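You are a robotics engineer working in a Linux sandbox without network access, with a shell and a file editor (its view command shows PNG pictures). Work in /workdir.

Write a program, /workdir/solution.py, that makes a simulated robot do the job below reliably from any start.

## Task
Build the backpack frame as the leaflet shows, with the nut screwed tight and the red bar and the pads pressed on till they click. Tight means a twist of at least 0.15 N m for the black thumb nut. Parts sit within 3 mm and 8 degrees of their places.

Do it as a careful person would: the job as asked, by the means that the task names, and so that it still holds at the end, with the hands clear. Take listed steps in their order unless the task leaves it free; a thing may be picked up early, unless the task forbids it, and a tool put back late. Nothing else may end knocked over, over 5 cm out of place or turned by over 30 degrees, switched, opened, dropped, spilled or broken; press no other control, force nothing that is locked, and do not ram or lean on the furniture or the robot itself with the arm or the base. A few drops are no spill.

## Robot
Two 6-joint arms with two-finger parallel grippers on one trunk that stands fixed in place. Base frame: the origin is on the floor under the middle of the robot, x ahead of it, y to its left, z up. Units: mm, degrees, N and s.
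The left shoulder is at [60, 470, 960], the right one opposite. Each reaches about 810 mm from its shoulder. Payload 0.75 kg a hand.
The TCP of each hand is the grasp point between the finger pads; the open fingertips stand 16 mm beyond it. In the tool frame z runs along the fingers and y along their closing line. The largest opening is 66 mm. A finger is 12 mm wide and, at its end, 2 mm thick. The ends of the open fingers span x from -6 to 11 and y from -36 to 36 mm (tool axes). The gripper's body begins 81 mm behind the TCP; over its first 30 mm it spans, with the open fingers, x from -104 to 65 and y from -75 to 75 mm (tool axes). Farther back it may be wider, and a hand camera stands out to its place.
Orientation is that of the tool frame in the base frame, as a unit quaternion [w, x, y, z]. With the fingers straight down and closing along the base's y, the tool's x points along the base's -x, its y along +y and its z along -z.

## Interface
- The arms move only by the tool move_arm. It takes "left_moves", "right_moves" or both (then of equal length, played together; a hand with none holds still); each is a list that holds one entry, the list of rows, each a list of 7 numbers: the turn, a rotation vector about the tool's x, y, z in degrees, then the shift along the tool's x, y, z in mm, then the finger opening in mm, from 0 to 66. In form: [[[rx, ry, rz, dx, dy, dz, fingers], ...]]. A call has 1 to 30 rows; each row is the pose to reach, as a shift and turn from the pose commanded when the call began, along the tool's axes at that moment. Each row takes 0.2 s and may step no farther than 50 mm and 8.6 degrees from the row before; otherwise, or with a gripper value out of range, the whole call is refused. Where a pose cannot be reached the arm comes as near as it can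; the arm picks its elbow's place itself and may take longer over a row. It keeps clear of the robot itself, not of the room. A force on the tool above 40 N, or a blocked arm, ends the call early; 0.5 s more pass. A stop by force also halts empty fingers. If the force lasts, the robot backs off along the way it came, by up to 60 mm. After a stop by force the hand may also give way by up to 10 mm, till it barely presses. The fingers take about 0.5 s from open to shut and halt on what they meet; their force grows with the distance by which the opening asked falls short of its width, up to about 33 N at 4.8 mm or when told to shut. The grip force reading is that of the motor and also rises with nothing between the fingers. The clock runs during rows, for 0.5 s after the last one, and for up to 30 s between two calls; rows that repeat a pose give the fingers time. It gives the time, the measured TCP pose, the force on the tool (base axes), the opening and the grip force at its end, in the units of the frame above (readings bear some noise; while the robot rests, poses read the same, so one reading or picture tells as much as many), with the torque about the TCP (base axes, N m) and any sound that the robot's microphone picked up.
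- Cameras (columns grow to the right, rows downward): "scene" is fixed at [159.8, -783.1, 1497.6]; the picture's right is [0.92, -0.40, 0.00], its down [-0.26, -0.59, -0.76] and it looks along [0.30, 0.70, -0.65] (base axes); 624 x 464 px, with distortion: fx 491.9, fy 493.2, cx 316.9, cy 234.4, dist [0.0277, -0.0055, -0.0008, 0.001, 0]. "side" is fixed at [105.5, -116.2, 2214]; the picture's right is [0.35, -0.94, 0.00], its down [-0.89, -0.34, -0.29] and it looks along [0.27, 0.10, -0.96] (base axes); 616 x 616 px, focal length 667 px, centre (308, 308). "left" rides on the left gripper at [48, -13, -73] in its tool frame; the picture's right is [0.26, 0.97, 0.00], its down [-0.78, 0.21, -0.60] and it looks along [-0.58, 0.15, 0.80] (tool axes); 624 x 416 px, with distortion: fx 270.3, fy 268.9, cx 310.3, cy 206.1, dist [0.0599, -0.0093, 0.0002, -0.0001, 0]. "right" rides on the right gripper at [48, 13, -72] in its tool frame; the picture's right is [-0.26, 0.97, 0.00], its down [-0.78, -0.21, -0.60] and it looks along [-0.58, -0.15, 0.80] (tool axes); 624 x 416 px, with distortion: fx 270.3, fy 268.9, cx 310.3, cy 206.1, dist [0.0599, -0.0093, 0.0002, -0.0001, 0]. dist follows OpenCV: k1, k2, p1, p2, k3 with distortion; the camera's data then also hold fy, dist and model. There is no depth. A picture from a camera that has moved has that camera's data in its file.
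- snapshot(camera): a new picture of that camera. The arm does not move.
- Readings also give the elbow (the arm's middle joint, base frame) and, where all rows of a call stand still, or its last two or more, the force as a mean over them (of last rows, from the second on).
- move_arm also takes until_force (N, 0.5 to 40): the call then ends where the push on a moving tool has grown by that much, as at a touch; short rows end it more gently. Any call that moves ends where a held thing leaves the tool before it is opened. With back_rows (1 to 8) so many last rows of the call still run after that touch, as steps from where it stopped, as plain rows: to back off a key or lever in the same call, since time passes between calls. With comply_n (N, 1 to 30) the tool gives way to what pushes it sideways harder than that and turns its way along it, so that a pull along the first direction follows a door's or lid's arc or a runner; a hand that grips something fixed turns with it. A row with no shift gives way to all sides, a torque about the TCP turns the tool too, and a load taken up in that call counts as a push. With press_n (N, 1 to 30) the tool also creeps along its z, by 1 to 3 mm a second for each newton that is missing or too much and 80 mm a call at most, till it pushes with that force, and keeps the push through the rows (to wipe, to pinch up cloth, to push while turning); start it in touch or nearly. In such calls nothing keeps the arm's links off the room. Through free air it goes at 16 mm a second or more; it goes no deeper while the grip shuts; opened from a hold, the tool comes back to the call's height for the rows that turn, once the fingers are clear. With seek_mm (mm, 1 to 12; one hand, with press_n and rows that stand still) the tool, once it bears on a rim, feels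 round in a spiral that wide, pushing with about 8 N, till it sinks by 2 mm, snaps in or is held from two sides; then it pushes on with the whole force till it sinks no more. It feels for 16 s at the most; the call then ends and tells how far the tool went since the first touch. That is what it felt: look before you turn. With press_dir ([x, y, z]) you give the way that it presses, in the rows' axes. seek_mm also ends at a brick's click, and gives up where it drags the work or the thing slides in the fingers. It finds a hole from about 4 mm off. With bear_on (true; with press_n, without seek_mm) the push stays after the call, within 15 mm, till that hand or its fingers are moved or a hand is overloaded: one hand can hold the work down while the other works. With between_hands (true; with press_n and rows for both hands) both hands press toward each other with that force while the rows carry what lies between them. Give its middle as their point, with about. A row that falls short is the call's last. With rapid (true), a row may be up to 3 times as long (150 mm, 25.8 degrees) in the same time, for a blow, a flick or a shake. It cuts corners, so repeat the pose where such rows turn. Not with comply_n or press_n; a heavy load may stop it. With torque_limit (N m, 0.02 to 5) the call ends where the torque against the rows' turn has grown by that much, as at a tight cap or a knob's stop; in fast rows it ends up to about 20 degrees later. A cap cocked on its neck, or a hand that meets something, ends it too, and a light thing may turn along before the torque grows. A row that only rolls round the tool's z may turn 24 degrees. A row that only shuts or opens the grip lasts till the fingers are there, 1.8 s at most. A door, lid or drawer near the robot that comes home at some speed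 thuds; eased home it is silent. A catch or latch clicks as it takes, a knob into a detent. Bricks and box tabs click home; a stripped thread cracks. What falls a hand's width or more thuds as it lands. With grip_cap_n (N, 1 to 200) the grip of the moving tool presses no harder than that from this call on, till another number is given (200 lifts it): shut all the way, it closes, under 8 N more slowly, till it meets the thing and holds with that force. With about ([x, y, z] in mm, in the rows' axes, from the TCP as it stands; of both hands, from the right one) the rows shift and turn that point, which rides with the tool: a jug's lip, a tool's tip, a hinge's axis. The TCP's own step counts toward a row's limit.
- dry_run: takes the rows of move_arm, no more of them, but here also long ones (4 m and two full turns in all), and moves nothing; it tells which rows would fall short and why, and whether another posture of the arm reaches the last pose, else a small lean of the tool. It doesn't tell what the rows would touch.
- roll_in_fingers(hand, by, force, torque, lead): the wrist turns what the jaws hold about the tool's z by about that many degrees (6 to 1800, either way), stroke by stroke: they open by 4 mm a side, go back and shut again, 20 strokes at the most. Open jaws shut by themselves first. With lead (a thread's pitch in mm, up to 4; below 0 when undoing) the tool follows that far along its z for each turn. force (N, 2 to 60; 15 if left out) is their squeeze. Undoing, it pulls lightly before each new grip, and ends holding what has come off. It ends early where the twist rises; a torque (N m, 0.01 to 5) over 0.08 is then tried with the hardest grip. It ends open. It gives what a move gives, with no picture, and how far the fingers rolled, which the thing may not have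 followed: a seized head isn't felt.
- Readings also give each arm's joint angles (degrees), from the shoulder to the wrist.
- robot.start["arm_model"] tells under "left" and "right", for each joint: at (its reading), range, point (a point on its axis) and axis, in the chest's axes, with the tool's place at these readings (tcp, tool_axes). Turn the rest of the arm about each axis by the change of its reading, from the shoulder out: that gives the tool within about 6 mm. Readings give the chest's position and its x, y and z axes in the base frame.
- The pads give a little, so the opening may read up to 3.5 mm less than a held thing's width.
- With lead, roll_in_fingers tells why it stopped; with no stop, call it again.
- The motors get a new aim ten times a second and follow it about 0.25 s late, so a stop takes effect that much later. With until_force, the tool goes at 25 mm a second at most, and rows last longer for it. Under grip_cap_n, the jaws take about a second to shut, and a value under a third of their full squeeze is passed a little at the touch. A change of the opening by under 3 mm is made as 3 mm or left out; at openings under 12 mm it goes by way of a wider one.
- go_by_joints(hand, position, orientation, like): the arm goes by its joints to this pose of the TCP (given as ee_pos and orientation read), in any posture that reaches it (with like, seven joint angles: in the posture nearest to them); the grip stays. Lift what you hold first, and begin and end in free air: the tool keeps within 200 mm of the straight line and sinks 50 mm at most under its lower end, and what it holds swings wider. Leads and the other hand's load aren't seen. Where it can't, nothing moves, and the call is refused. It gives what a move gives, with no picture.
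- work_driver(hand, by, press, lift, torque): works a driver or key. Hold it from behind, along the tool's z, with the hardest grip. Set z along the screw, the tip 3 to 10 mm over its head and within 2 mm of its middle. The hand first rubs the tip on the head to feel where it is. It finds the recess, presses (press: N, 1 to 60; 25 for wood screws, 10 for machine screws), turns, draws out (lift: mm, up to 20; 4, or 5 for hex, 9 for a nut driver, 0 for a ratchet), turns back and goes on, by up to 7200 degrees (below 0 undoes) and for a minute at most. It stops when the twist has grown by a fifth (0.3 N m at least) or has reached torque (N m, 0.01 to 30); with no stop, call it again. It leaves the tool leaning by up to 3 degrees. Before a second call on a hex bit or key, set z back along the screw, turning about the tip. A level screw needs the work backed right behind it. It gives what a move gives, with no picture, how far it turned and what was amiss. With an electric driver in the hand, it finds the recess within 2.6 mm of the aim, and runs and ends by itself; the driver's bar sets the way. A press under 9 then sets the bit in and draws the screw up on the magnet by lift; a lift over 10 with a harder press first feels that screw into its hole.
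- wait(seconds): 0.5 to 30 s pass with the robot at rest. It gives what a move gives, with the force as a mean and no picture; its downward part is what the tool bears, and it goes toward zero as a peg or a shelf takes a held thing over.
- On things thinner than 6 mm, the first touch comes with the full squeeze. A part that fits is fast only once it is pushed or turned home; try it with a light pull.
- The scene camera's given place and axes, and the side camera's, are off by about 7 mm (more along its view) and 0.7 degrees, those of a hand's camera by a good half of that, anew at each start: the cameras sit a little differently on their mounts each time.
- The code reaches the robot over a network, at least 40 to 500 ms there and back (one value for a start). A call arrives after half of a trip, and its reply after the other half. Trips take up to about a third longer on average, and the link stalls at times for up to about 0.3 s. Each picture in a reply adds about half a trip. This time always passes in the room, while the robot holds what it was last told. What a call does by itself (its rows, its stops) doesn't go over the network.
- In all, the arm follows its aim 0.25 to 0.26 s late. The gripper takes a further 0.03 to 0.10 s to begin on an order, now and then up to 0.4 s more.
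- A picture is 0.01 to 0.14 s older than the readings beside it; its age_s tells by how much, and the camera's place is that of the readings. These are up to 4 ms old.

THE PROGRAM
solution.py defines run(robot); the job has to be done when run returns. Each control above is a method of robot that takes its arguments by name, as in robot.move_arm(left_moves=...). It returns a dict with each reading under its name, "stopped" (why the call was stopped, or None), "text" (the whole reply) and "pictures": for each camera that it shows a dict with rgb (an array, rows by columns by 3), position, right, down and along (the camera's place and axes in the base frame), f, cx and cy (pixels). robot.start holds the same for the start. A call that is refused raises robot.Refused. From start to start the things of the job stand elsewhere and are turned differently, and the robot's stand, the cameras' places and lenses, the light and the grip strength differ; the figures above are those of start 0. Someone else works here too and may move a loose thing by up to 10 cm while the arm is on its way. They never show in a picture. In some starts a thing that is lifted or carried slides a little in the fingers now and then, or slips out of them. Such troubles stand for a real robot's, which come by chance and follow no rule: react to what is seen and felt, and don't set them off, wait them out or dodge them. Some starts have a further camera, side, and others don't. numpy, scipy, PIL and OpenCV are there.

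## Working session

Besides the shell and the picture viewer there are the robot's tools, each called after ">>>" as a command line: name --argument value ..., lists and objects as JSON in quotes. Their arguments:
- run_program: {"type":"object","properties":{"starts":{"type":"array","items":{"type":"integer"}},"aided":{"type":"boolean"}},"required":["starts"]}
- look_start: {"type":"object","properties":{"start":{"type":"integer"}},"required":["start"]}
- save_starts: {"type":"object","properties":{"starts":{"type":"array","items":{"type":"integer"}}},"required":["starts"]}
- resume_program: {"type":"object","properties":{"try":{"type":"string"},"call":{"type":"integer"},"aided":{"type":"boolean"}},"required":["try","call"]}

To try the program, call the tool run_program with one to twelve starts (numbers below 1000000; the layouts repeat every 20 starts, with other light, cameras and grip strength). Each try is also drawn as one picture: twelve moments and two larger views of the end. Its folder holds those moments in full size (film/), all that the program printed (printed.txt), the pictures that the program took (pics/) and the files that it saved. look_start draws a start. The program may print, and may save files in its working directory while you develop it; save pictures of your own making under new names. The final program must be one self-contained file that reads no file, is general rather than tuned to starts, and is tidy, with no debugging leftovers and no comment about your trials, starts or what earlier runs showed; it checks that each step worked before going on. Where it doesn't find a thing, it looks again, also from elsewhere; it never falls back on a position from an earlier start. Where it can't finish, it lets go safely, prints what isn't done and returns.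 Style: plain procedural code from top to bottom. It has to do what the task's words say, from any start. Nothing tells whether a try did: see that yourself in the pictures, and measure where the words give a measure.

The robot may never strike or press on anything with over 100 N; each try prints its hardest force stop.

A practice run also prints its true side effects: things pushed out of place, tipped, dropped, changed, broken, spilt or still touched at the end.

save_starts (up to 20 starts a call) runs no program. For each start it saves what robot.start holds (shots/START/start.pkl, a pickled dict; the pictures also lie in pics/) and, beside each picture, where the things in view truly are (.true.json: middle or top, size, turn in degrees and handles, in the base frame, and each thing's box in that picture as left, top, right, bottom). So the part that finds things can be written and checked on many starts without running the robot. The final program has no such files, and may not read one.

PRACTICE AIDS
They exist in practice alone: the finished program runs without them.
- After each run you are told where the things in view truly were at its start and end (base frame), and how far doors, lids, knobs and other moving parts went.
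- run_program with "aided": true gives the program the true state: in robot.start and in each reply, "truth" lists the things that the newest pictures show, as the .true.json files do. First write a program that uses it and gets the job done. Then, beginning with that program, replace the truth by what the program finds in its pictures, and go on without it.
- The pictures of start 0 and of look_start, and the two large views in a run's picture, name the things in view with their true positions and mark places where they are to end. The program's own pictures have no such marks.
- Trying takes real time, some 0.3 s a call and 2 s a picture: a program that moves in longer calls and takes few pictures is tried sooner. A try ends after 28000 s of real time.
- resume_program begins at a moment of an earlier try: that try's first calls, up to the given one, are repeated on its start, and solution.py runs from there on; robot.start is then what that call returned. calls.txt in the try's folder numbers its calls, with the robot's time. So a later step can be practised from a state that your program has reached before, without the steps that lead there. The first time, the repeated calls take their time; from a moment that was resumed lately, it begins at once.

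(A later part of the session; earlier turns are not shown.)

```bash
cd /workdir && cat src/50_looking.py src/60_survey.py src/65_planning.py
```

```text
# ---------------------------------------------------------------- cameras and calibration

def set_up(robot):
    start = robot.start
    WORLD.update(x=np.zeros(52), P=spread_of(*ARM_SPREAD, *ARM_SPREAD, 0, 0, 1, 0), parts=[], views=[], heard="")
    for hand in HANDS:
        shoulder = np.round(start["chest position"]) + start["arm_model"][hand]["point"][1]
        ARM[hand] = dict(shoulder=shoulder, opening=66.0, lost=True, way=np.zeros(6), holds=None)
    note(start)
    for hand in HANDS:
        arm, view = ARM[hand], view_of(start["pictures"][hand])
        arm["mount"] = arm["told mount"] = inv(forward(hand, arm["read"])) @ view["told"]
        arm["gains"] = white_balance(view)
        find_mount(hand, start["pictures"][hand])


def find_mount(hand, picture):
    """Finds the camera's place on the hand from the open fingers in its picture."""
    arm = ARM[hand]
    tips = [solid("dark", finger(arm["width"], s, -20), unseen=lambda E: E[:, :, 2].max(1) < 0) for s in (-1, 1)]
    told = inv(arm["told mount"])
    found = fit(view_of(picture), tips, told, carried(spread_of(3.5, 3.5, 7, 0.4, 0.4, 0.4), told), tries=5)
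    if found and found["met"] > arm.get("mount met", 20):
        arm.update({"mount": inv(found["T"]), "mount met": found["met"]})


def view_from(hand, picture):
    arm = ARM[hand]
    view = view_of(picture, arm["gains"])
    view.update(hand=hand, q=arm["read"])
    view["hidden"] |= hidden_by_fingers(view, arm["mount"], arm["width"])
    return view


def look(robot, hand):
    return view_from(hand, robot.snapshot(camera=hand)["pictures"][hand])


def camera(view, calibration=None):
    return true_pose(view["hand"], view["q"], calibration) @ mount(view["hand"], calibration)


def doubt_sheet(shift, angle):
    """The sheet may have slid by about so much."""
    WORLD["P"][SHEET_AT, SHEET_AT] += spread_of(shift, shift, 0.05, angle)


def fit_sheet(view):
    """Fits the sheet where the calibration expects it, without adopting the result."""
    x = WORLD["x"]
    T = inv(camera(view)) @ sheet_pose()
    J = np.zeros((6, 52))
    for k in np.r_[arm_slice(view["hand"]), SHEET_AT]:
        d = x + 0.001 * np.eye(52)[k]
        J[:, k] = untwist(inv(T) @ inv(camera(view, d)) @ sheet_pose(d)) / 0.001
    spread = J @ WORLD["P"] @ J.T + carried(spread_of(0.25, 0.25, 0.25, 0.08, 0.08, 0.08), T)
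    found = fit(view, SHEET["shape"], T, spread, in_the_way(view), tries=3)
    return found and dict(found, gain=WORLD["P"] @ J.T @ np.linalg.inv(spread), before=spread)


def adopt_sheet(found, least=30):
    """A Kalman step on both the arm's calibration and the sheet's place."""
    if not found or found["share"] < 0.6 or found["met"] < least:
        return False
    WORLD["x"] += found["gain"] @ found["x"]
    WORLD["P"] -= found["gain"] @ (found["before"] - found["spread"]) @ found["gain"].T
    WORLD["P"] = (WORLD["P"] + WORLD["P"].T) / 2
    return True


def place_of(part):
    if part["state"] == "held":
        return tool(part["hand"]) @ part["pose"]
    return sheet_pose() @ part["pose"] if part["state"] == "fitted" else part["pose"]


def in_the_way(view, but=SHEET):
    """The other things that may hide an outline, in the camera's frame."""
    things = [(part["shape"], place_of(part)) for part in WORLD["parts"] if part is not but]
    if but is not SHEET:
        things.append((SHEET["shape"], sheet_pose()))
    return [(shape, inv(camera(view)) @ T) for shape, T in things]


def fit_part(view, part, tries=3):
    """Fits a part where it is expected, without adopting the result."""
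    T, shape = inv(camera(view)) @ place_of(part), part["shape"]
    if part["state"] != "loose" and shape[0]["look"] == "foam":
        shape = [dict(shape[0], look="near foam")]
    seen = np.arange(6) != UNSEEN_TURN.get(part["name"])
    part["spread"] = part["spread"] * np.outer(seen, seen)
    own = part["state"] == "held" and part["hand"] == view["hand"]
    spread = part["spread"] + carried(spread_of(0.4, 0.4, 0.4, 0.12, 0.12, 0.12), T) * (0.01 if own else 1)
    found = fit(view, shape, T, spread, in_the_way(view, part), tries)
    return found and dict(found, gain=part["spread"] @ np.linalg.inv(spread), before=spread)


def adopt_part(part, found, share=0.6):
    if not found or found["share"] < share or found["met"] < 8:
        return False
    part["pose"] = part["pose"] @ twist(found["gain"] @ found["x"])
    part["spread"] = part["spread"] - found["gain"] @ (found["before"] - found["spread"]) @ found["gain"].T
    part["spread"] += spread_of(0.3, 0.3, 0.3, 0.6, 0.6, 0.3)
    return True


def coverage(view, kind, T):
    """The share of a thing's rim that a view shows."""
    a, b, height = kind["size"]
    t = np.linspace(-0.5, 0.5, 7)[:, None]
    rim = np.vstack([t * (a, 0, 0) + (0, s * b / 2, height) for s in (-1, 1)] + [t * (0, b, 0) + (s * a / 2, 0, height) for s in (-1, 1)])
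    return in_sight(view, apply(inv(camera(view)) @ T, rim))[1].mean()


def find_sheet(view):
    """Searches a whole view for the sheet, either way round."""
    x, P, found = WORLD["x"].copy(), WORLD["P"].copy(), []
    for T in likely_places([view], SHEET, [], 3):
        for yaw in (yaw_of(T), yaw_of(T) + 180):
            WORLD.update(x=np.r_[x[:48], T[0, 3], T[1, 3], x[50] or 743, wrap(yaw)], P=P.copy())
            doubt_sheet(15, 5)
            f = fit_sheet(view)
            if f and f["share"] > 0.8 and f["met"] > 70:
                found.append((f, WORLD["x"], WORLD["P"]))
    f, WORLD["x"], WORLD["P"] = max(found, key=lambda c: c[0]["met"], default=(None, x, P))
    return adopt_sheet(f)


def find_parts(views, names):
    """Searches the views for the parts of these kinds that are still missing."""
    for name, kind in KINDS.items():
        missing = kind["count"] - sum(part["name"] == name for part in WORLD["parts"])
        if name not in names or not missing:
            continue
        taken = [footprint(part, place_of(part), 2) for part in WORLD["parts"] if part["colour"] == kind["colour"]]
        if kind["colour"] == "dark":
            taken += [apply(sheet_pose(), piece["V"]) for piece in SHEET["shape"][1:]]
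        found = []
        for T in likely_places(views, kind, taken, missing + 3):
            ways = [confirmed(views, name, T @ twist(np.array(x))) for x in POSTURES.get(name, [(0, 0, 0, 0, 0, 0)])]
            found += sorted(filter(None, ways), key=lambda part: -part["score"])[:1]
        for part in sorted(found, key=lambda part: -part["score"]):
            beside = [other for other in WORLD["parts"] if np.linalg.norm(place_of(other)[:3, 3] - part["pose"][:3, 3]) < 16]
            if missing and not beside:
                WORLD["parts"].append(part)
                missing -= 1


def loosely(kind, doubt):
    """The spread of a part whose rim may be off by about so much anywhere."""
    pitch, roll = np.degrees(np.array([2.25, 1.75]) * doubt / kind["size"][:2])
    return spread_of(doubt, doubt, doubt, roll, pitch, pitch)


def confirmed(views, name, T):
    """A loose part near T if its outline shows there in the best views, else None."""
    kind = KINDS[name]
    part = dict(kind, name=name, state="loose", pose=T, spread=loosely(kind, 4))
    met, shown = 0.0, 6.0
    for view in sorted(views, key=lambda view: np.linalg.norm((camera(view) - T)[:3, 3]) / 600 - coverage(view, kind, T))[:3]:
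        found = coverage(view, kind, T) > (0.35 if met else 0.55) and fit_part(view, part)
        if found:
            adopt_part(part, found)
            met, shown = met + found["met"], shown + found["met"] / max(found["share"], 0.01)
    part["score"] = met / shown
    return part if part["score"] > 0.62 else None

# ---------------------------------------------------------------- getting about and looking round

CLEAR = 825.0     # the height at which empty fingers pass over everything on the table
CARRIED = 790.0   # the same for the underside of a part, kept low in case it slips out


def lowest(part):
    return min(apply(place_of(part), piece["V"])[:, 2].min() for piece in part["shape"])


def passing_height(hand):
    part = ARM[hand]["holds"]
    return CLEAR if part is None else CARRIED + max(tool(hand)[2, 3] - lowest(part), 18)


def rise(robot, hand):
    now, clear = tool(hand), passing_height(hand)
    if now[2, 3] < clear - 3:
        move(robot, hand, raised(now, clear - now[2, 3]), 10)


def travel(robot, hand, goal, opening=None):
    """Up, across and down to goal."""
    clear = passing_height(hand)
    if np.linalg.norm((goal - tool(hand))[:2, 3]) > 15 or miss_of(hand, goal)[2] > 10:
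        rise(robot, hand)
        if goal[2, 3] < clear - 3:
            move(robot, hand, raised(goal, clear - goal[2, 3]), opening=opening)
    move(robot, hand, goal, 25 if goal[2, 3] > clear - 3 else 10, opening)


def bearing(hand, p):
    return heading(np.subtract(p[:2], ARM[hand]["shoulder"][:2]))


def vantage(hand, target, distance, yaw, lean=0):
    """A pose from which the camera sees target just beyond the fingertips, leaning out as far as the reach needs."""
    for out in range(lean, 61, 5):
        T = hand_pose((0, 0, 0), yaw, out, bearing(hand, target))
        T[:3, 3] = target - T[:3, :3] @ (48 - 0.25 * distance, 0, distance - 73)
        T[:3, 3] = np.maximum(T[:3, 3], (290, -np.inf, CLEAR - 10 + max(out - 25, 0)))
        if slack(hand, T) > 1:
            return T
    return None


def look_at(robot, hand, target, distance, yaw, lean=0):
    """A view of target with open fingers, or None if the arm has no place for it."""
    T = vantage(hand, np.asarray(target, float), distance, yaw, lean)
    if T is None:
        return None
    try:
        travel(robot, hand, T, opening=66)
    except Mishap:
        return None
    return look(robot, hand)


def park(robot, hand):
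    goal = hand_pose((380, ARM[hand]["shoulder"][1] * 0.85, 930), 0)
    if np.linalg.norm((goal - tool(hand))[:3, 3]) > 20:
        travel(robot, hand, goal)


def see_sheet(view, shift=0.5):
    """Updates the sheet, which may have slid by about shift, from a view."""
    if view is None:
        return False
    for doubt, least in ((shift, 10), (shift + 12, 40)):
        before = WORLD["P"].copy()
        doubt_sheet(doubt, doubt / 2)
        if adopt_sheet(fit_sheet(view), least):
            return True
        WORLD["P"] = before
    return False


def search_sheet(robot, hand):
    """Looks for the sheet from higher up, in widening circles."""
    middle = sheet_pose()[:3, 3] if WORLD["x"][50] else np.array([500, 0, TABLE])
    side = 1 if hand == "left" else -1
    for x, y, yaw in ((0, 0, 10), (0, 0, 60), (0, -130, 10), (0, 130, 10), (-100, 0, -20), (100, 0, 30)):
        view = look_at(robot, hand, middle + (x, y, 0), 320, -side * yaw)
        if view and (WORLD["x"][50] and see_sheet(view) or find_sheet(view)):
            return
    raise Trouble("the frame sheet was not found")


def calibrate(robot, hand):
    """Looks at the sheet from several sides, which calibrates this arm."""
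    side = 1 if hand == "left" else -1
    good = 0
    for k, (along, across, distance, yaw, lean) in enumerate((
            (40, -30, 290, 45, 0), (20, -90, 230, -10, 0), (60, 0, 170, -65, 5), (0, 20, 190, 20, 25), (80, -20, 160, 95, 0),
            (0, 0, 260, -30, 10), (40, 0, 220, 60, 15))):
        target = sheet_pose()[:3, 3] + (across, side * along, 0)
        view = look_at(robot, hand, target, distance, bearing(hand, target) + side * yaw, lean)
        if view and k == 0:
            find_mount(hand, view)
        if view and (adopt_sheet(fit_sheet(view)) or find_sheet(view)):
            WORLD["views"].append(view)
            good += 1
        if good == 5:
            return
    if good < 3:
        raise Trouble(f"the {hand} camera does not make out the frame sheet")


def lacking(names):
    return [name for name in names if sum(part["name"] == name for part in WORLD["parts"]) < KINDS[name]["count"]]


def survey(robot, hand, names, near=None):
    """Looks round the point near, then over this hand's side of the table, till these parts are found; returns the views."""
    side = 1 if hand == "left" else -1
    rounds = [(WORLD["home"], spots) for spots in (
        ((60, 290, 0), (-40, 290, 0), (-150, 290, 0), (-60, 330, -70)), ((-120, 150, -60), (-100, 420, 0), (60, 200, -70), (60, 430, 40)),
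        ((-130, 0, -30), (0, 0, 0), (130, 100, 0), (0, 300, -90), (-160, 300, 90)))]
    if near is not None:
        rounds = [(near, ((0, 0, 0), (-40, 0, -70))), (near, ((-90, 0, 0), (0, -80, 0), (0, 90, -60), (70, 0, 30)))] + rounds
    views = []
    for middle, spots in rounds:
        for x, y, yaw in spots:
            target = (middle[0] + x, middle[1] + side * y, TABLE + 3)
            views += filter(None, [look_at(robot, hand, target, 290 if middle is WORLD["home"] else 240, side * yaw)])
        if views:
            find_parts(views, names)
        if not lacking(names):
            return views
    raise Trouble("not found: " + ", ".join(lacking(names)))


def look_round(robot):
    """Calibrates both arms, finds all parts and maps the table."""
    set_up(robot)
    seen = any(find_sheet(view_from(hand, robot.start["pictures"][hand])) for hand in ("right", "left"))
    park(robot, "left")
    if not seen:
        search_sheet(robot, "right")
    for hand in ("right", "left"):
        calibrate(robot, hand)
        park(robot, hand)
    WORLD["home"] = sheet_place()
    for hand in HANDS:
        WORLD["views"] += survey(robot, hand, [name for name in KINDS if KINDS[name]["hand"] == hand])
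        park(robot, hand)
    map_table(WORLD.pop("views"))


# ---------------------------------------------------------------- planning where the sheet lies

HANDLES = (-125.0, 11.0)    # the sheet is slid by the pocket or the loop of its near stay
HANDLE_SIDE = -62.0
STAY_LEAN = 20              # if they can, the fingers point this far along the stay that they hold


def spots(places, u, v):
    """Where the points (u, v) of a flat thing are when it lies at each of places (x, y, yaw)."""
    c, s = np.cos(np.radians(places[..., 2:])), np.sin(np.radians(places[..., 2:]))
    return np.stack([places[..., :1] + c * u - s * v, places[..., 1:2] + s * u + c * v], -1)


def rim_of(kind):
    corners = footprint(kind, np.eye(4))
    sides = [np.linspace(a, b, int(np.linalg.norm(b - a) / 12) + 1, endpoint=False) for a, b in zip(corners, np.roll(corners, -1, 0))]
    return np.vstack(sides)[::2 if kind["size"][0] < 100 else 1]


def sheet_place():
    return WORLD["x"][[48, 49, 51]]


def stay_lane(places, seat):
    """The strip of table over which a stay is fed in."""
    return spots(places, np.arange(150, 311, 10), seat[1, 3])


def suits(job, places, room, more=0.0):
    """Whether a job can be done with the sheet at each of places."""
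    name, seat = job
    u, v = seat[:2, 3]
    if name == "stay":
        held = ARM["right"]["holds"]
        behind = apply(inv(held["pose"]), (0, 0, -HAND_LENGTH))[0] if held else -100 - HAND_LENGTH * np.sin(np.radians(STAY_LEAN))
        wrist = spots(places, np.array([-15, 160]) - behind, v)
        return in_reach("right", wrist, more).all(-1) & (at_cells(room, stay_lane(places, seat)).min(-1) > 24 - more)
    borne = at_cells(WORLD["mat"], spots(places, u + (10 - more) * np.array([1, 1, -1, -1]), v + 35 * np.array([1, -1, 1, -1])))
    return in_reach("left", spots(places, u, v), more)[..., 0] & borne.all(-1)


def handles_in_reach(places, more=0.0):
    xy = spots(places, np.array(HANDLES), HANDLE_SIDE)
    out = xy - ARM["left"]["shoulder"][:2]
    return in_reach("left", xy, more) & (np.abs(wrap(np.degrees(np.arctan2(out[..., 1], out[..., 0])) - places[..., 2:])) < 145 + more)


def route(room, worth):
    """The sheet's places along the cheapest way to a place of great worth; None if there is none."""
    steps = np.stack(np.mgrid[-17:18, -20:21, -20:21], -1)
    places, rim = sheet_place() + steps * (10, 10, 5), rim_of(SHEET).T
    clear, front = np.zeros((2,) + steps.shape[:3])
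    for k, layer in enumerate(places):
        xy = spots(layer, *rim)
        clear[k], front[k] = at_cells(room, xy).min(-1), xy[..., 0].min(-1)
    borne = at_cells(room_in(~WORLD["mat"]), places[..., :2]) > 45
    usable = (clear > 3) & (front > 235) & borne & handles_in_reach(places).any(-1)
    usable |= (np.abs(steps).max(-1) < 3) & (clear >= clear[17, 20, 20]) & handles_in_reach(places, 18).any(-1)
    toll = np.where(usable, 1 + 0.08 * np.maximum(18 - clear, 0) ** 2, np.inf)
    toll[[0, -1]] = toll[:, [0, -1]] = toll[:, :, [0, -1]] = np.inf
    toll, edges = toll.ravel(), []
    nodes = np.flatnonzero(np.isfinite(toll))
    for step in steps[16:19, 19:22, 19:22].reshape(-1, 3)[14:]:
        beside = nodes + step @ (41 * 41, 41, 1)
        length = np.linalg.norm(step * (10, 10, 12)) * (toll[nodes] + toll[beside]) / 2
        edges.append(np.c_[nodes, beside, length][np.isfinite(length)])
    a, b, length = np.vstack(edges).T
    graph = coo_matrix((length, (a.astype(int), b.astype(int))), (toll.size, toll.size))
    cost, before = csgraph.dijkstra(graph, directed=False, indices=toll.size // 2, return_predecessors=True)
    total = cost + 20 * toll - worth(places).ravel()
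    way = [total.argmin()]
    while before[way[-1]] >= 0:
        way.append(before[way[-1]])
    return places.reshape(-1, 3)[way[::-1]] if np.isfinite(total.min()) else None


def route_for(jobs, room):
    """A route to where the first of these jobs can be done, and as many of the next as may be."""
    def worth(places):
        in_a_row = np.cumprod([suits(job, places, room) for job in jobs], 0).sum(0)
        return np.where(in_a_row > 0, 400.0 * in_a_row, -np.inf)

    return route(room, worth)


def room_for_sheet(parts):
    return room_in(WORLD["fixed"] | painted([footprint(part, part["pose"]) for part in parts]))
```

```bash
cd /workdir && cat src/70_grasping.py src/90_run.py
```

```text
# ---------------------------------------------------------------- taking and laying down

REACH = 570.0        # how far from its shoulder a wrist may be while the hand presses
FINGERTIP = np.array([3.3, 0.0, 15.7])
NUT_HOLD = np.array([2.0, 0.0, 15.7])     # the nut is held between the pads' middle and the last joint's axis
NUT_STROKE = (-120.0, 140.0)     # the last joint's readings at both ends of a turn of the nut
SLIP = spread_of(3, 0.8, 3.5, 1.5, 4, 1)     # how a part may shift between the fingers, in the tool's frame


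def in_reach(hand, xy, more=0.0):
    return (np.linalg.norm(xy - ARM[hand]["shoulder"][:2], axis=-1) < REACH + more) & (xy[..., 0] > 300 - more)


def loose_parts():
    return [part for part in WORLD["parts"] if part["state"] == "loose"]


def forget(part):
    """Gives a part up as lost, so that it is searched for before the work goes on."""
    WORLD["parts"] = [other for other in WORLD["parts"] if other is not part]
    WORLD["last seen " + part["name"]] = place_of(part)[:3, 3]
    if ARM[part["hand"]]["holds"] is part:
        ARM[part["hand"]]["holds"] = None


def look_again(view, part):
    """Corrects a loose part from a close view; returns by how much."""
    ways = []
    for yaw in (0, 180) if part["name"] == "bar" else (0,):
        trial = dict(part, pose=part["pose"] @ flat(0, 0, 0, yaw), spread=part["spread"] + loosely(part, 2))
        WORLD["parts"] = [trial if other is part else other for other in WORLD["parts"]]
        found = fit_part(view, trial)
        WORLD["parts"] = [part if other is trial else other for other in WORLD["parts"]]
        if adopt_part(trial, found):
            ways.append((found["met"], np.linalg.norm(found["x"][:3]) + yaw, trial))
    if not ways:
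        forget(part)
        raise Mishap(f"the {part['name']} is not where it was")
    _, change, best = max(ways, key=lambda way: way[0])
    part.update(best)
    return change


def ground(points):
    """The height of what lies under these points."""
    sheet = sheet_pose()
    on_sheet = (np.abs(apply(inv(sheet), points)[:, :2]) < (154, 94)).all(1)
    return sheet[2, 3] - 3 + np.maximum(3 * on_sheet, BOARD * at_cells(WORLD["by boards"], points[:, :2]))


def finger_points(G, opening):
    levels = np.array([finger(opening, side, back)[4:] for side in (-1, 1) for back in (15.7, 11, 6, 0, -8)])
    return apply(G, np.vstack([levels, (levels + np.roll(levels, 1, 1)) / 2]).reshape(-1, 3))


def gap_to_others(part, points):
    things = [(other["shape"], place_of(other)) for other in WORLD["parts"] if other is not part] + [(SHEET["shape"], sheet_pose())]
    return min((apply(inv(T), points) @ piece["planes"][:, :3].T + piece["planes"][:, 3]).max(1).min()
               for shape, T in things for piece in shape if "planes" in piece)


def grips(part):
    """Ways to take a part across its width, handiest first: the cost, the hand in the part's frame, and that without the roll."""
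    length, width, height = part["size"]
    is_round, out = length == width, []
    hand = pose((0, 0, 0), FINGERS_DOWN) @ pose(-(NUT_HOLD if is_round else FINGERTIP))
    for spin in range(0, 360, 30 if is_round else 180):
        for offset in (0,) if is_round else (0, -7, 7, -14, 14):
            for lean in range(-32, 33, 8):
                for roll in range(-20, 21, 10) if height > 10 else (0,):
                    at, leant = flat(offset, 0, part["tips"], spin), pose(R=turn((0, lean, 0))) @ hand
                    out.append((abs(offset) / 7 + abs(lean) / 12 + abs(roll) / 6, at @ pose(R=turn((roll, 0, 0))) @ leant, at @ leant))
    return sorted(out, key=lambda grip: grip[0])


def lookout(seat):
    """The last joint's reading at which the camera over the nut's seat looks up the sheet, or as nearly as a stroke allows."""
    middle = np.mean(NUT_STROKE)
    return np.clip(middle + wrap(bearing("left", (sheet_pose() @ seat)[:3, 3]) - yaw_of(sheet_pose()) - middle), *NUT_STROKE)


def wound(seat, reading):
    """The nut's seat, turned so that the last joint has this reading over it."""
    centre = sheet_pose() @ seat
    return seat @ flat(0, 0, 0, bearing("left", centre[:3, 3]) - reading - yaw_of(centre))


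def seats_for(part, seat):
    """The seat in every turn that the part fits it in."""
    if part["name"] == "nut":
        return [wound(seat, lookout(seat))]
    return [seat] if part["name"] == "bar" else [seat, seat @ flat(0, 0, 0, 180)]


def seat_cost(part, seat, X):
    """How awkward it is to bring a part that sits at X in the left hand onto a seat; inf if it cannot be done."""
    if part["name"] == "nut":
        return 0.0 if tilt_of(X) > 173 and abs(X[0, 3] - NUT_HOLD[0]) < 3.5 else np.inf
    G = sheet_pose() @ seat @ inv(X)
    lean = 180 - tilt_of(G)
    return lean / 8 + abs(joints_for("left", G)[5]) / 200 if lean < 22 and slack("left", G) > 0.5 else np.inf


def choose_grasp(part, seat):
    """The hand's pose and opening that take a loose part clear of its neighbours, if possible ready for its seat."""
    T = part["pose"]
    if tilt_of(T) < np.clip(220 / part["size"][1], 4, 9):
        centre = pose((0, 0, part["size"][2] / 2))
        T = levelled(T @ centre) @ inv(centre)
    best = (np.inf, None, None)
    for cost, grip, squared in grips(part):
        if cost > best[0]:
            break
        G = T @ grip
        lean = 180 - tilt_of(G)
        if lean > 34 or G[0, 3] < 280 or slack("left", G) < 0.5:
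            continue
        cost += lean / 15 + abs(joints_for("left", G)[5]) / 200
        if seat is not None:
            cost += min(8, *(seat_cost(part, way, inv(squared)) for way in seats_for(part, seat)))
        for margin in (8, 5.5, 3.5):
            opening = part["size"][1] + 2 * margin
            points = finger_points(G, opening)
            lift = max(0, (ground(points) + 1.5 - points[:, 2]).max())
            if cost + lift / 2 + (8 - margin) / 3 < best[0]:
                tight = max(0, 3 - gap_to_others(part, points + lift * UP))
                best = min(best, (cost + lift / 2 + (8 - margin) / 3 + tight, raised(G, lift), opening), key=lambda choice: choice[0])
    if best[1] is None:
        raise Trouble(f"the {part['name']} is out of reach")
    return best[1:]


def close_on(robot, hand, G, opening, above, width):
    """Lowers the open fingers onto a grasp and shuts them on something of that width."""
    settle(robot, hand, raised(G, above), opening=opening)
    go_on(robot, hand, raised(G, above), G)
    if miss_of(hand, G)[1] < -min(6, 0.6 * above):
        raise Mishap("the fingers came down on something")
    if abs(set_fingers(robot, hand, 0) + 1 - width) > 3.5 + 0.03 * width:
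        raise Mishap("the fingers did not close as they should")


def take(part):
    """Books a part as held, squared and centred by the flat fingers."""
    arm, centre = ARM[part["hand"]], np.array([0, 0, part["size"][2] / 2])
    X = inv(tool(part["hand"])) @ part["pose"]
    if part["name"] == "nut":
        X = X @ flat(0, 0, 0, heading(-X[0]))
    R = turn(np.degrees(np.cross(X[:3, 1], (0, np.sign(X[1, 1]), 0)))) @ X[:3, :3]
    part.update(state="held", pose=pose(apply(X, centre) * (1, 0, 1) - R @ centre, R), gripped=arm["width"])
    arm["holds"] = part


def see_held(view, part):
    """Measures how a part sits in the fingers now; returns whether it showed."""
    part["spread"] = carried(SLIP, part["pose"]) + loosely(part, 1.5) * (part["name"] == "nut")
    return adopt_part(part, fit_part(view, part), 0.55)


def release(robot, part, state="loose"):
    """Opens the fingers a little and lifts them away."""
    arm, T = ARM[part["hand"]], place_of(part)
    part.update(state=state, pose=T if state == "loose" else inv(sheet_pose()) @ T, spread=loosely(part, 2))
    arm["holds"] = None
    set_fingers(robot, part["hand"], arm["width"] + 12)
    rise(robot, part["hand"])


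def pick(robot, part, seat=None):
    """Lifts a loose part with the left hand."""
    above = part["size"][2] - part["tips"] + 3
    for _ in range(3):
        travel(robot, "left", raised(choose_grasp(part, seat)[0], above + 18), opening=66)
        if look_again(look(robot, "left"), part) < 3:
            break
    G, opening = choose_grasp(part, seat)
    if miss_of("left", G)[2] > 10:
        travel(robot, "left", raised(G, above + 10))
    close_on(robot, "left", G, opening, above, part["size"][1])
    take(part)
    rise(robot, "left")


def lay_down(robot, part, kept_free=()):
    """Lays a held part on a bare patch of the mat, where upright fingers reach it again."""
    hand, T = part["hand"], place_of(part)
    taken = [footprint(SHEET, sheet_pose()), *kept_free] + [footprint(other, other["pose"]) for other in loose_parts()]
    room = room_in(WORLD["fixed"] | painted(taken) | ~WORLD["mat"])
    length, width, _ = part["size"]
    rim = np.vstack([rim_of(part), [(along, side * (width / 2 + 6)) for along in (-8, 8) for side in (-1, 1)]])
    cells = MAP_XY[::3, ::3][in_reach(hand, MAP_XY[::3, ::3], -10) & (room[::3, ::3] > width / 2 + 2)]
    places = np.array([(x, y, yaw) for x, y in cells for yaw in range(0, 360, 15)]).reshape(-1, 3)
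    clear = at_cells(room, spots(places, *rim.T)).min(1)
    cost = np.linalg.norm(places[:, :2] - T[:2, 3], axis=1) / 100 + np.abs(wrap(places[:, 2] - yaw_of(T))) / 200 - np.minimum(clear, 18) / 3
    drop = min(lowest(part), finger_points(tool(hand), width)[:, 2].min()) - sheet_pose()[2, 3] + 1.5
    for x, y, yaw in places[clear > 2][np.argsort(cost[clear > 2])][:3000]:
        G = flat(x, y, T[2, 3] - drop, yaw) @ inv(levelled(T)) @ tool(hand)
        if slack(hand, G) > 2:
            travel(robot, hand, raised(G, 12))
            move(robot, hand, G, 3)
            release(robot, part)
            part.update(pose=flat(x, y, sheet_pose()[2, 3] - 3, yaw), spread=loosely(part, 3))
            return
    raise Trouble(f"there is no room to lay the {part['name']} down")


# ---------------------------------------------------------------- the whole job

# The leaflet's order: each part, and its seat in the sheet's frame.
JOBS = (("stay", flat(-11.5, -62, 0, 180)), ("stay", flat(-11.5, 62, 0, 180)), ("bar", flat(122, 0, 0, 90)),
        ("plate", flat(-82, 0, 13, 90)), ("nut", flat(-82, 0, 19, 0)), ("lumbar pad", flat(-18, 0, 0, 90)),
        ("shoulder pad", flat(62, 27, 0, 0)), ("shoulder pad", flat(62, -27, 0, 0)))
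STEPS = {"stay": insert_stay, "bar": press_on, "plate": lay_plate, "nut": screw_nut, "lumbar pad": press_on, "shoulder pad": press_on}


def draw_back(robot):
    """Lifts both hands clear after a mishap; a part that is still held well stays in the fingers."""
    for hand in HANDS:
        arm = ARM[hand]
        part = arm["holds"]
        if part and arm["width"] < part["gripped"] - 4:
            forget(part)
        elif part and part["name"] == "stay" and in_channel(part):
            release(robot, part)
        if not arm["holds"] and arm["opening"] == 0:
            set_fingers(robot, hand, min(arm["width"] + 12, 66))
        rise(robot, hand)


def find_missing(robot):
    """Searches for whatever was not where it was expected."""
    if WORLD.pop("sheet lost", False):
        search_sheet(robot, "right" if ARM["left"]["holds"] else "left")
        if ARM["left"]["holds"]:
            park(robot, "right")
    for name in lacking(KINDS):
        hand = KINDS[name]["hand"]
        park(robot, "left" if hand == "right" else "right")
        survey(robot, hand, [name], WORLD["last seen " + name])


def fit_next(robot, jobs):
    name, seat = jobs[0]
    find_missing(robot)
    if not ARM["left"]["holds"]:
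        bring_sheet(robot, jobs)
    if name != "stay":
        park(robot, "right")
    try:
        STEPS[name](robot, name, seat)
    except Awkward:
        lay_down(robot, ARM["left"]["holds"])
        raise


def persist(robot, step, *arguments):
    """Does a step, drawing back and trying again after each mishap."""
    for attempt in range(8):
        try:
            if attempt:
                draw_back(robot)
            return step(robot, *arguments)
        except (Mishap, robot.Refused) as mishap:
            print(f"Trying again: {mishap}")
    raise Trouble("a step failed again and again")


def withdraw(robot):
    """Lays down whatever is still held and takes the hands away."""
    draw_back(robot)
    for hand in HANDS:
        if ARM[hand]["holds"]:
            lay_down(robot, ARM[hand]["holds"])
        park(robot, hand)


def run(robot):
    done = 0
    try:
        persist(robot, look_round)
        for done in range(len(JOBS)):
            persist(robot, fit_next, JOBS[done:])
        done = len(JOBS)
        persist(robot, put_sheet_back)
        print("The frame is built.")
    except Trouble as trouble:
        print(f"Stopped, as {trouble}. Not done: {', '.join(name for name, _ in JOBS[done:]) or 'putting the sheet back'}.")
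    try:
        persist(robot, withdraw)
    except Trouble as trouble:
        print(f"The hands could not be cleared, as {trouble}.")
```

```bash
cd /workdir && cat src/80_steps.py
```

```text
# ---------------------------------------------------------------- sliding the sheet

def slide(robot, places):
    """Slides the sheet along a route, as far as one handle stays in reach."""
    runs = np.cumprod(handles_in_reach(places, 18), 0).sum(0)
    handle = hand_pose((HANDLES[runs.argmax()], HANDLE_SIDE, FINGERTIP[2] + 4), 0)
    park(robot, "right")
    travel(robot, "left", raised(sheet_pose() @ handle, 45), opening=66)
    if not see_sheet(look(robot, "left"), 2) or np.linalg.norm(sheet_place() - places[0]) > 6:
        search_sheet(robot, "left")
        return
    close_on(robot, "left", sheet_pose() @ handle, 32, 15, 20)
    fine = np.array([np.interp(np.arange(1, 2 * runs.max() - 1) / 2, np.arange(len(places)), column) for column in places.T]).T
    grip, z = inv(tool("left")) @ sheet_pose(), sheet_pose()[2, 3] + 1.5
    try:
        follow(robot, "left", [joints_for("left", flat(x, y, z, yaw) @ handle) for x, y, yaw in fine])
    finally:
        T = tool("left") @ grip
        WORLD["x"][[48, 49, 51]] = T[0, 3], T[1, 3], yaw_of(T)
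        doubt_sheet(4, 2)
    set_fingers(robot, "left", 32)
    rise(robot, "left")
    set_fingers(robot, "left", 66)
    if not see_sheet(look(robot, "left")):
        search_sheet(robot, "left")


def clear_the_way(robot, jobs):
    """Lays aside the loose part that is most in the way of the sheet."""
    places = route_for(jobs, room_for_sheet([]))
    if places is None:
        raise Trouble(f"the sheet cannot be brought to where the {jobs[0][0]} can be fitted")
    swept = list(spots(places, *footprint(SHEET, np.eye(4), 12).T))
    room = room_in(painted(swept))
    parts = [part for part in loose_parts() if part["hand"] == "left"]
    part = min(parts, key=lambda part: at_cells(room, footprint(part, part["pose"])).mean())
    pick(robot, part)
    see_held(look(robot, "left"), part)
    lay_down(robot, part, swept)


def bring_sheet(robot, jobs):
    """Sees to it that the sheet lies where the first of these jobs can be done."""
    for _ in range(8):
        room = room_for_sheet([part for part in loose_parts() if not on_sheet(part)])
        if suits(jobs[0], sheet_place(), room, 10):
            return
        places = route_for(jobs, room)
        if places is None:
            clear_the_way(robot, jobs)
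        else:
            slide(robot, places)
    raise Trouble("the sheet does not come to where it is needed")


def put_sheet_back(robot):
    def away(places):
        return np.linalg.norm((places - WORLD["home"]) * (1, 1, 2), axis=-1)

    for _ in range(4):
        places = route(room_for_sheet([]), lambda places: -40 * away(places)) if away(sheet_place()) > 20 else None
        if places is None or len(places) < 2:
            return
        slide(robot, places)


def on_sheet(part):
    return (np.abs((inv(sheet_pose()) @ place_of(part))[:2, 3]) < (150, 90)).all()


def nearest_loose(name, seat):
    return min((part for part in loose_parts() if part["name"] == name),
               key=lambda part: np.linalg.norm((part["pose"] - sheet_pose() @ seat)[:2, 3]))


def offset(part, seat):
    """How far a part is from its seat: shift and turn in the seat's frame."""
    return untwist(inv(sheet_pose() @ seat) @ place_of(part))


# ---------------------------------------------------------------- the stays

STAY_HOME = -136.5      # where along the sheet a stay's tip meets the end of its pocket


def stay_ends(part):
    """The tip and the rear end of a stay, in the sheet's frame."""
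    return apply(inv(sheet_pose()) @ place_of(part), [(125, 0, 5), (-125, 0, 5)])


def in_channel(part):
    """Whether a stay has passed through one of the loops."""
    ends = stay_ends(part)
    return ends[:, 0].min() < 12 and (np.abs(np.abs(ends[:, 1]) - 62) < 9).all() and (ends[:, 2] < 12).all()


def stay_grasp(part):
    """The cost and the hand's pose for taking a stay near its rear end; the hand rolls round it where the wrist needs that."""
    choices = []
    for lean in range(STAY_LEAN, 0, -5):
        for roll in (0, -8, 8, -16, 16):
            G = levelled(part["pose"]) @ pose(R=turn((roll, 0, 0))) @ hand_pose((0, 0, 0), 0, lean)
            G[:3, 3] = apply(part["pose"], (-100, 0, 5)) + (part["tips"] - 5) * UP - G[:3, :3] @ (8.3, 0, FINGERTIP[2])
            points = finger_points(G, 30)
            lift = max(0, (ground(points) + 1 - points[:, 2]).max())
            cost = (STAY_LEAN - lean) / 2 + abs(roll) / 8 + 2 * lift
            choices.append((cost if slack("right", G) > 0.5 else np.inf, raised(G, lift)))
    return min(choices, key=lambda choice: choice[0])


def look_at_stay(robot, part, along, turns):
    """A close view of a point of the stay, from the first of these directions that the right arm can manage."""
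    target, yaw = apply(part["pose"], (along, 0, 5)), yaw_of(part["pose"])
    return next(filter(None, (look_at(robot, "right", target, 150, yaw + more) for more in turns)), None)


def grip_stay(robot, part):
    def handicap(T):
        if in_channel(part):
            return np.cos(np.radians(yaw_of(T) - yaw_of(sheet_pose())))
        return min(stay_grasp(dict(part, pose=T))[0], 99) - np.cos(np.radians(yaw_of(T) - bearing("right", T[:3, 3])))

    part["pose"] = min((part["pose"], part["pose"] @ flat(0, 0, 0, 180)), key=handicap)
    for along, turns in ((-105, (0, 20, -20)), (-90, (70, -70, 45, -45))):
        view = look_at_stay(robot, part, along, turns)
        if view and look_again(view, part) > 15:
            raise Mishap("the stay has moved")
    cost, G = stay_grasp(part)
    if cost == np.inf:
        raise Trouble("a stay is out of reach")
    travel(robot, "right", raised(G, 25), opening=30)
    close_on(robot, "right", G, 30, 10, 10)
    take(part)


def feeding(part, seat, tip, height=0.0):
    """The hand's pose that has the stay's tip at that point of its channel, dipping slightly."""
    return sheet_pose() @ flat(tip, seat[1, 3], height, 180) @ pose(R=turn((0, 0.4, 0))) @ pose((-125, 0, 0)) @ inv(part["pose"])


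def watch_stay(robot, part):
    """The left camera measures the held stay against the sheet; returns how far along the tip is."""
    view = look(robot, "left")
    if not see_sheet(view, 2):
        raise Mishap("the sheet does not show")
    part["spread"] = spread_of(2, 2, 2, 0, 0.8, 1)
    adopt_part(part, fit_part(view, part))
    return stay_ends(part)[0, 0]


def post_watch(robot, seat):
    """Sets the left camera over the pocket, looking up the channel."""
    target, yaw = apply(sheet_pose(), (-140, 0.7 * seat[1, 3], 0)), yaw_of(sheet_pose())
    T = next((T for T in (vantage("left", target, 150, yaw + more) for more in (0, 20, -20)) if T is not None), None)
    if T is None:
        raise Trouble("the left camera cannot watch the stay")
    travel(robot, "left", T, opening=66)


def enter_loop(robot, part, seat):
    onward = -sheet_pose()[:3, 0]
    rise(robot, "right")
    travel(robot, "right", feeding(part, seat, 50, 35))
    see_held(look(robot, "right"), part)
    for _ in range(3):
        before = feeding(part, seat, 45, 4)
        settle(robot, "right", before, point=apply(part["pose"], (125, 0, 5)), side=1.5)
        watch_stay(robot, part)
        if np.linalg.norm(stay_ends(part)[0] - (45, seat[1, 3], 9)) < 5:
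            break
    settle(robot, "right", feeding(part, seat, 35), point=apply(part["pose"], (125, 0, 5)), side=1, onward=onward)
    move(robot, "right", feeding(part, seat, -5), 5)
    if watch_stay(robot, part) > 10:
        move(robot, "right", feeding(part, seat, 50), 7)
        raise Mishap("the stay missed its loop")


def insert_stay(robot, name, seat):
    part = ARM["right"]["holds"] or nearest_loose(name, seat)
    post_watch(robot, seat)
    if part["state"] == "loose":
        grip_stay(robot, part)
    if not in_channel(part):
        if slack("right", feeding(part, seat, STAY_HOME)) < -2:
            raise Mishap("the sheet lies too far off for this grip")
        enter_loop(robot, part, seat)
    if stay_ends(part)[0, 0] > -125:
        move(robot, "right", feeding(part, seat, -98), 7)
        watch_stay(robot, part)
    move(robot, "right", feeding(part, seat, STAY_HOME - 4), 4)
    watch_stay(robot, part)
    release(robot, part)
    view = look_at_stay(robot, part, -135, (0, 20, -20)) or look(robot, "right")
    see_sheet(view, 1.5)
    look_again(view, part)
    if not in_channel(part) or stay_ends(part)[0, 0] > STAY_HOME + 1.8:
        raise Mishap("the stay is not home in its pocket")
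    part.update(state="fitted", pose=seat)


# ---------------------------------------------------------------- the bar, the plate and the pads

def over(part, seat, height):
    """The left hand's pose that holds the part so high above its seat."""
    X = pose(part["pose"][:3, 3], FINGERS_DOWN) if part["name"] == "nut" else part["pose"]
    return raised(sheet_pose() @ seat, height) @ inv(X)


def see_both(robot, part, seat):
    """Measures the sheet and the held part in one picture; returns how far that moved the part's aim."""
    before, view = offset(part, seat), look(robot, "left")
    if not see_sheet(view):
        WORLD["sheet lost"] = True
        raise Mishap("the sheet is not where it was")
    shown = see_held(view, part)
    if seat_cost(part, seat, part["pose"]) == np.inf:
        raise Awkward(f"the {part['name']} sits badly in the fingers")
    change = offset(part, seat) - before
    return np.linalg.norm(change[:3]) + 0.3 * np.linalg.norm(change[3:]) if shown else np.inf


def fetch(robot, name, seat):
    """Brings a part over its seat; returns it, and the seat turned the way it will take it."""
    part = ARM["left"]["holds"] or nearest_loose(name, seat)
    if part["state"] == "loose":
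        pick(robot, part, seat)
    if not see_held(look(robot, "left"), part):
        raise Awkward(f"the {name} does not show in the fingers")
    cost, seat = min(((seat_cost(part, way, part["pose"]), way) for way in seats_for(part, seat)), key=lambda choice: choice[0])
    if cost == np.inf:
        raise Awkward(f"the {name} cannot be fitted as it is held")
    travel(robot, "left", over(part, seat, CARRIED - (sheet_pose() @ seat)[2, 3]))
    see_both(robot, part, seat)
    return part, seat


def lower(robot, part, seat, heights, end):
    """Lines the part up by eye at each of these heights above its seat, then lowers it straight to the height end."""
    for height in heights:
        for _ in range(3):
            settle(robot, "left", over(part, seat, height), point=part["pose"][:3, 3])
            if see_both(robot, part, seat) < 2.5:
                break
    settle(robot, "left", over(part, seat, heights[-1]), point=part["pose"][:3, 3], side=0.35)
    WORLD["heard"] = ""
    go_on(robot, "left", over(part, seat, heights[-1]), over(part, seat, end))


def clicked():
    return "snap" in WORLD["heard"] or "click" in WORLD["heard"]


def press_on(robot, name, seat):
    part, seat = fetch(robot, name, seat)
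    lower(robot, part, seat, (14,) if name == "bar" else (11,), 0)
    resting = ARM["left"]["command"]
    try:
        for force in (19, 27):
            push = bearing_down("left", force)
            send(robot, "left", [resting + share * push for share in (0.25, 0.5, 0.75, 1, 1, 1, 0.5, 0)])
            if clicked():
                break
    except Mishap:
        if not clicked():
            raise
    doubt_sheet(3, 1.5)
    if not clicked():
        raise Mishap(f"the {name} did not click")
    try:
        release(robot, part, "fitted")
    finally:
        part["pose"] = seat


def seated(robot, part, seat):
    """Measures a part that was let go over its seat; returns its offset."""
    view = look(robot, "left")
    if not see_sheet(view, 1.5):
        WORLD["sheet lost"] = True
        raise Mishap("the sheet is not where it was")
    if not adopt_part(part, fit_part(view, part), 0.5) or np.linalg.norm(offset(part, seat)[:2]) > 3:
        forget(part)
        raise Mishap(f"the {part['name']} is not on its seat")
    return offset(part, seat)


def lay_plate(robot, name, seat):
    part, seat = fetch(robot, name, seat)
    lower(robot, part, seat, (19, 7), -1)
    if offset(part, seat)[2] > 2.2:
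        raise Mishap("the plate did not drop over its key")
    release(robot, part, "fitted")
    set_fingers(robot, "left", 66)
    off = seated(robot, part, seat)
    if off[2] > 2.2 or np.linalg.norm(off[3:]) > 7:
        forget(part)
        raise Mishap("the plate does not lie flat on its key")


# ---------------------------------------------------------------- the nut

# Twists as read at the wrist, in N m.  Both leave the 0.15 that is asked for after the joint's friction;
# the lower one counts where the fingers slide round the nut before they reach the higher.
TIGHT, SLIDING = 0.28, 0.23
ROLL = np.eye(6)[5]


def turn_nut(robot, force, stride, hold=NUT_HOLD):
    """One stroke about the nut's axis, pressing down so that the sheet stays put; returns whether the nut felt tight."""
    arm, push, felt = ARM["left"], bearing_down("left", force), [0.0]
    send(robot, "left", [arm["command"] + push / 2, arm["command"] + push])
    while max(felt) < TIGHT and np.sum(np.array(felt) > SLIDING) < 2 and arm["command"][5] < NUT_STROKE[1] - 5:
        step = min(stride / 2 if felt[-1] > TIGHT / 2 else stride, NUT_STROKE[1] - arm["command"][5])
        axis, angles = forward("left", arm["command"]) @ pose(hold), np.linspace(0, step, int(step / 8) + 2)[1:]
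        send(robot, "left", [joints("left", axis @ flat(0, 0, 0, angle) @ pose(-hold)) for angle in angles], rest=2)
        felt.append(-arm["torque"] @ forward("left", arm["read"])[:3, 2])
    send(robot, "left", [arm["command"] - push + ROLL * (arm["read"] - arm["command"])])
    return max(felt) > SLIDING


def spin_to(robot, reading):
    """Turns the last joint of the left arm alone."""
    way = reading - ARM["left"]["command"][5]
    rows = int(abs(way) / 22) + 1
    send(robot, "left", ARM["left"]["command"] + np.outer(np.arange(1, rows + 1) / rows * way, ROLL))


def nut_grasp(part, seat, reading):
    """The hand round the nut on its stud, with the fingertips clear of the plate."""
    height = max(offset(part, seat)[2] + 2, 5.5)
    return raised(sheet_pose() @ wound(seat, reading) @ hand_pose((0, 0, 0), 0) @ pose(-NUT_HOLD), height)


def measure_nut(robot, part, seat):
    """Lets go of the nut and returns how high it still stands above its seat."""
    set_fingers(robot, "left", 44)
    grasp = nut_grasp(part, seat, lookout(seat))
    if np.linalg.norm((grasp - tool("left"))[:3, 3]) > 10:
        travel(robot, "left", raised(grasp, 15))
    else:
        spin_to(robot, lookout(seat))
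    part["spread"] = spread_of(0.7, 0.7, 2.5, 0.5, 0.5, 0)
    return seated(robot, part, seat)[2]


def screw_nut(robot, name, seat):
    part = next(part for part in WORLD["parts"] if part["name"] == name)
    if part["state"] != "fitted":
        fetch(robot, name, seat)
        spin_to(robot, NUT_STROKE[0])
        lower(robot, part, wound(seat, NUT_STROKE[0]), (12,), 6)
        ARM["left"]["holds"], hold = None, part["pose"][:3, 3]
        part.update(state="fitted", pose=raised(seat, 7.5))
        turn_nut(robot, 4, 300, hold)
    heights, tight = [], 0
    while tight < 2:
        heights.append(measure_nut(robot, part, seat))
        if len(heights) > 4 and heights[-1] > heights[-5] - 0.8:
            if heights[-1] > 6:
                part.update(state="loose", pose=place_of(part))
            raise Mishap("the nut does not run down its thread")
        spin_to(robot, NUT_STROKE[0])
        settle(robot, "left", nut_grasp(part, seat, NUT_STROKE[0]), side=0.6)
        set_fingers(robot, "left", 0)
        if heights[-1] > 2.2:
            turn_nut(robot, 4, 300)
        else:
            tight = tight + 1 if turn_nut(robot, 12, 10 if tight else 20) else 0
    set_fingers(robot, "left", 44)
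    rise(robot, "left")
```

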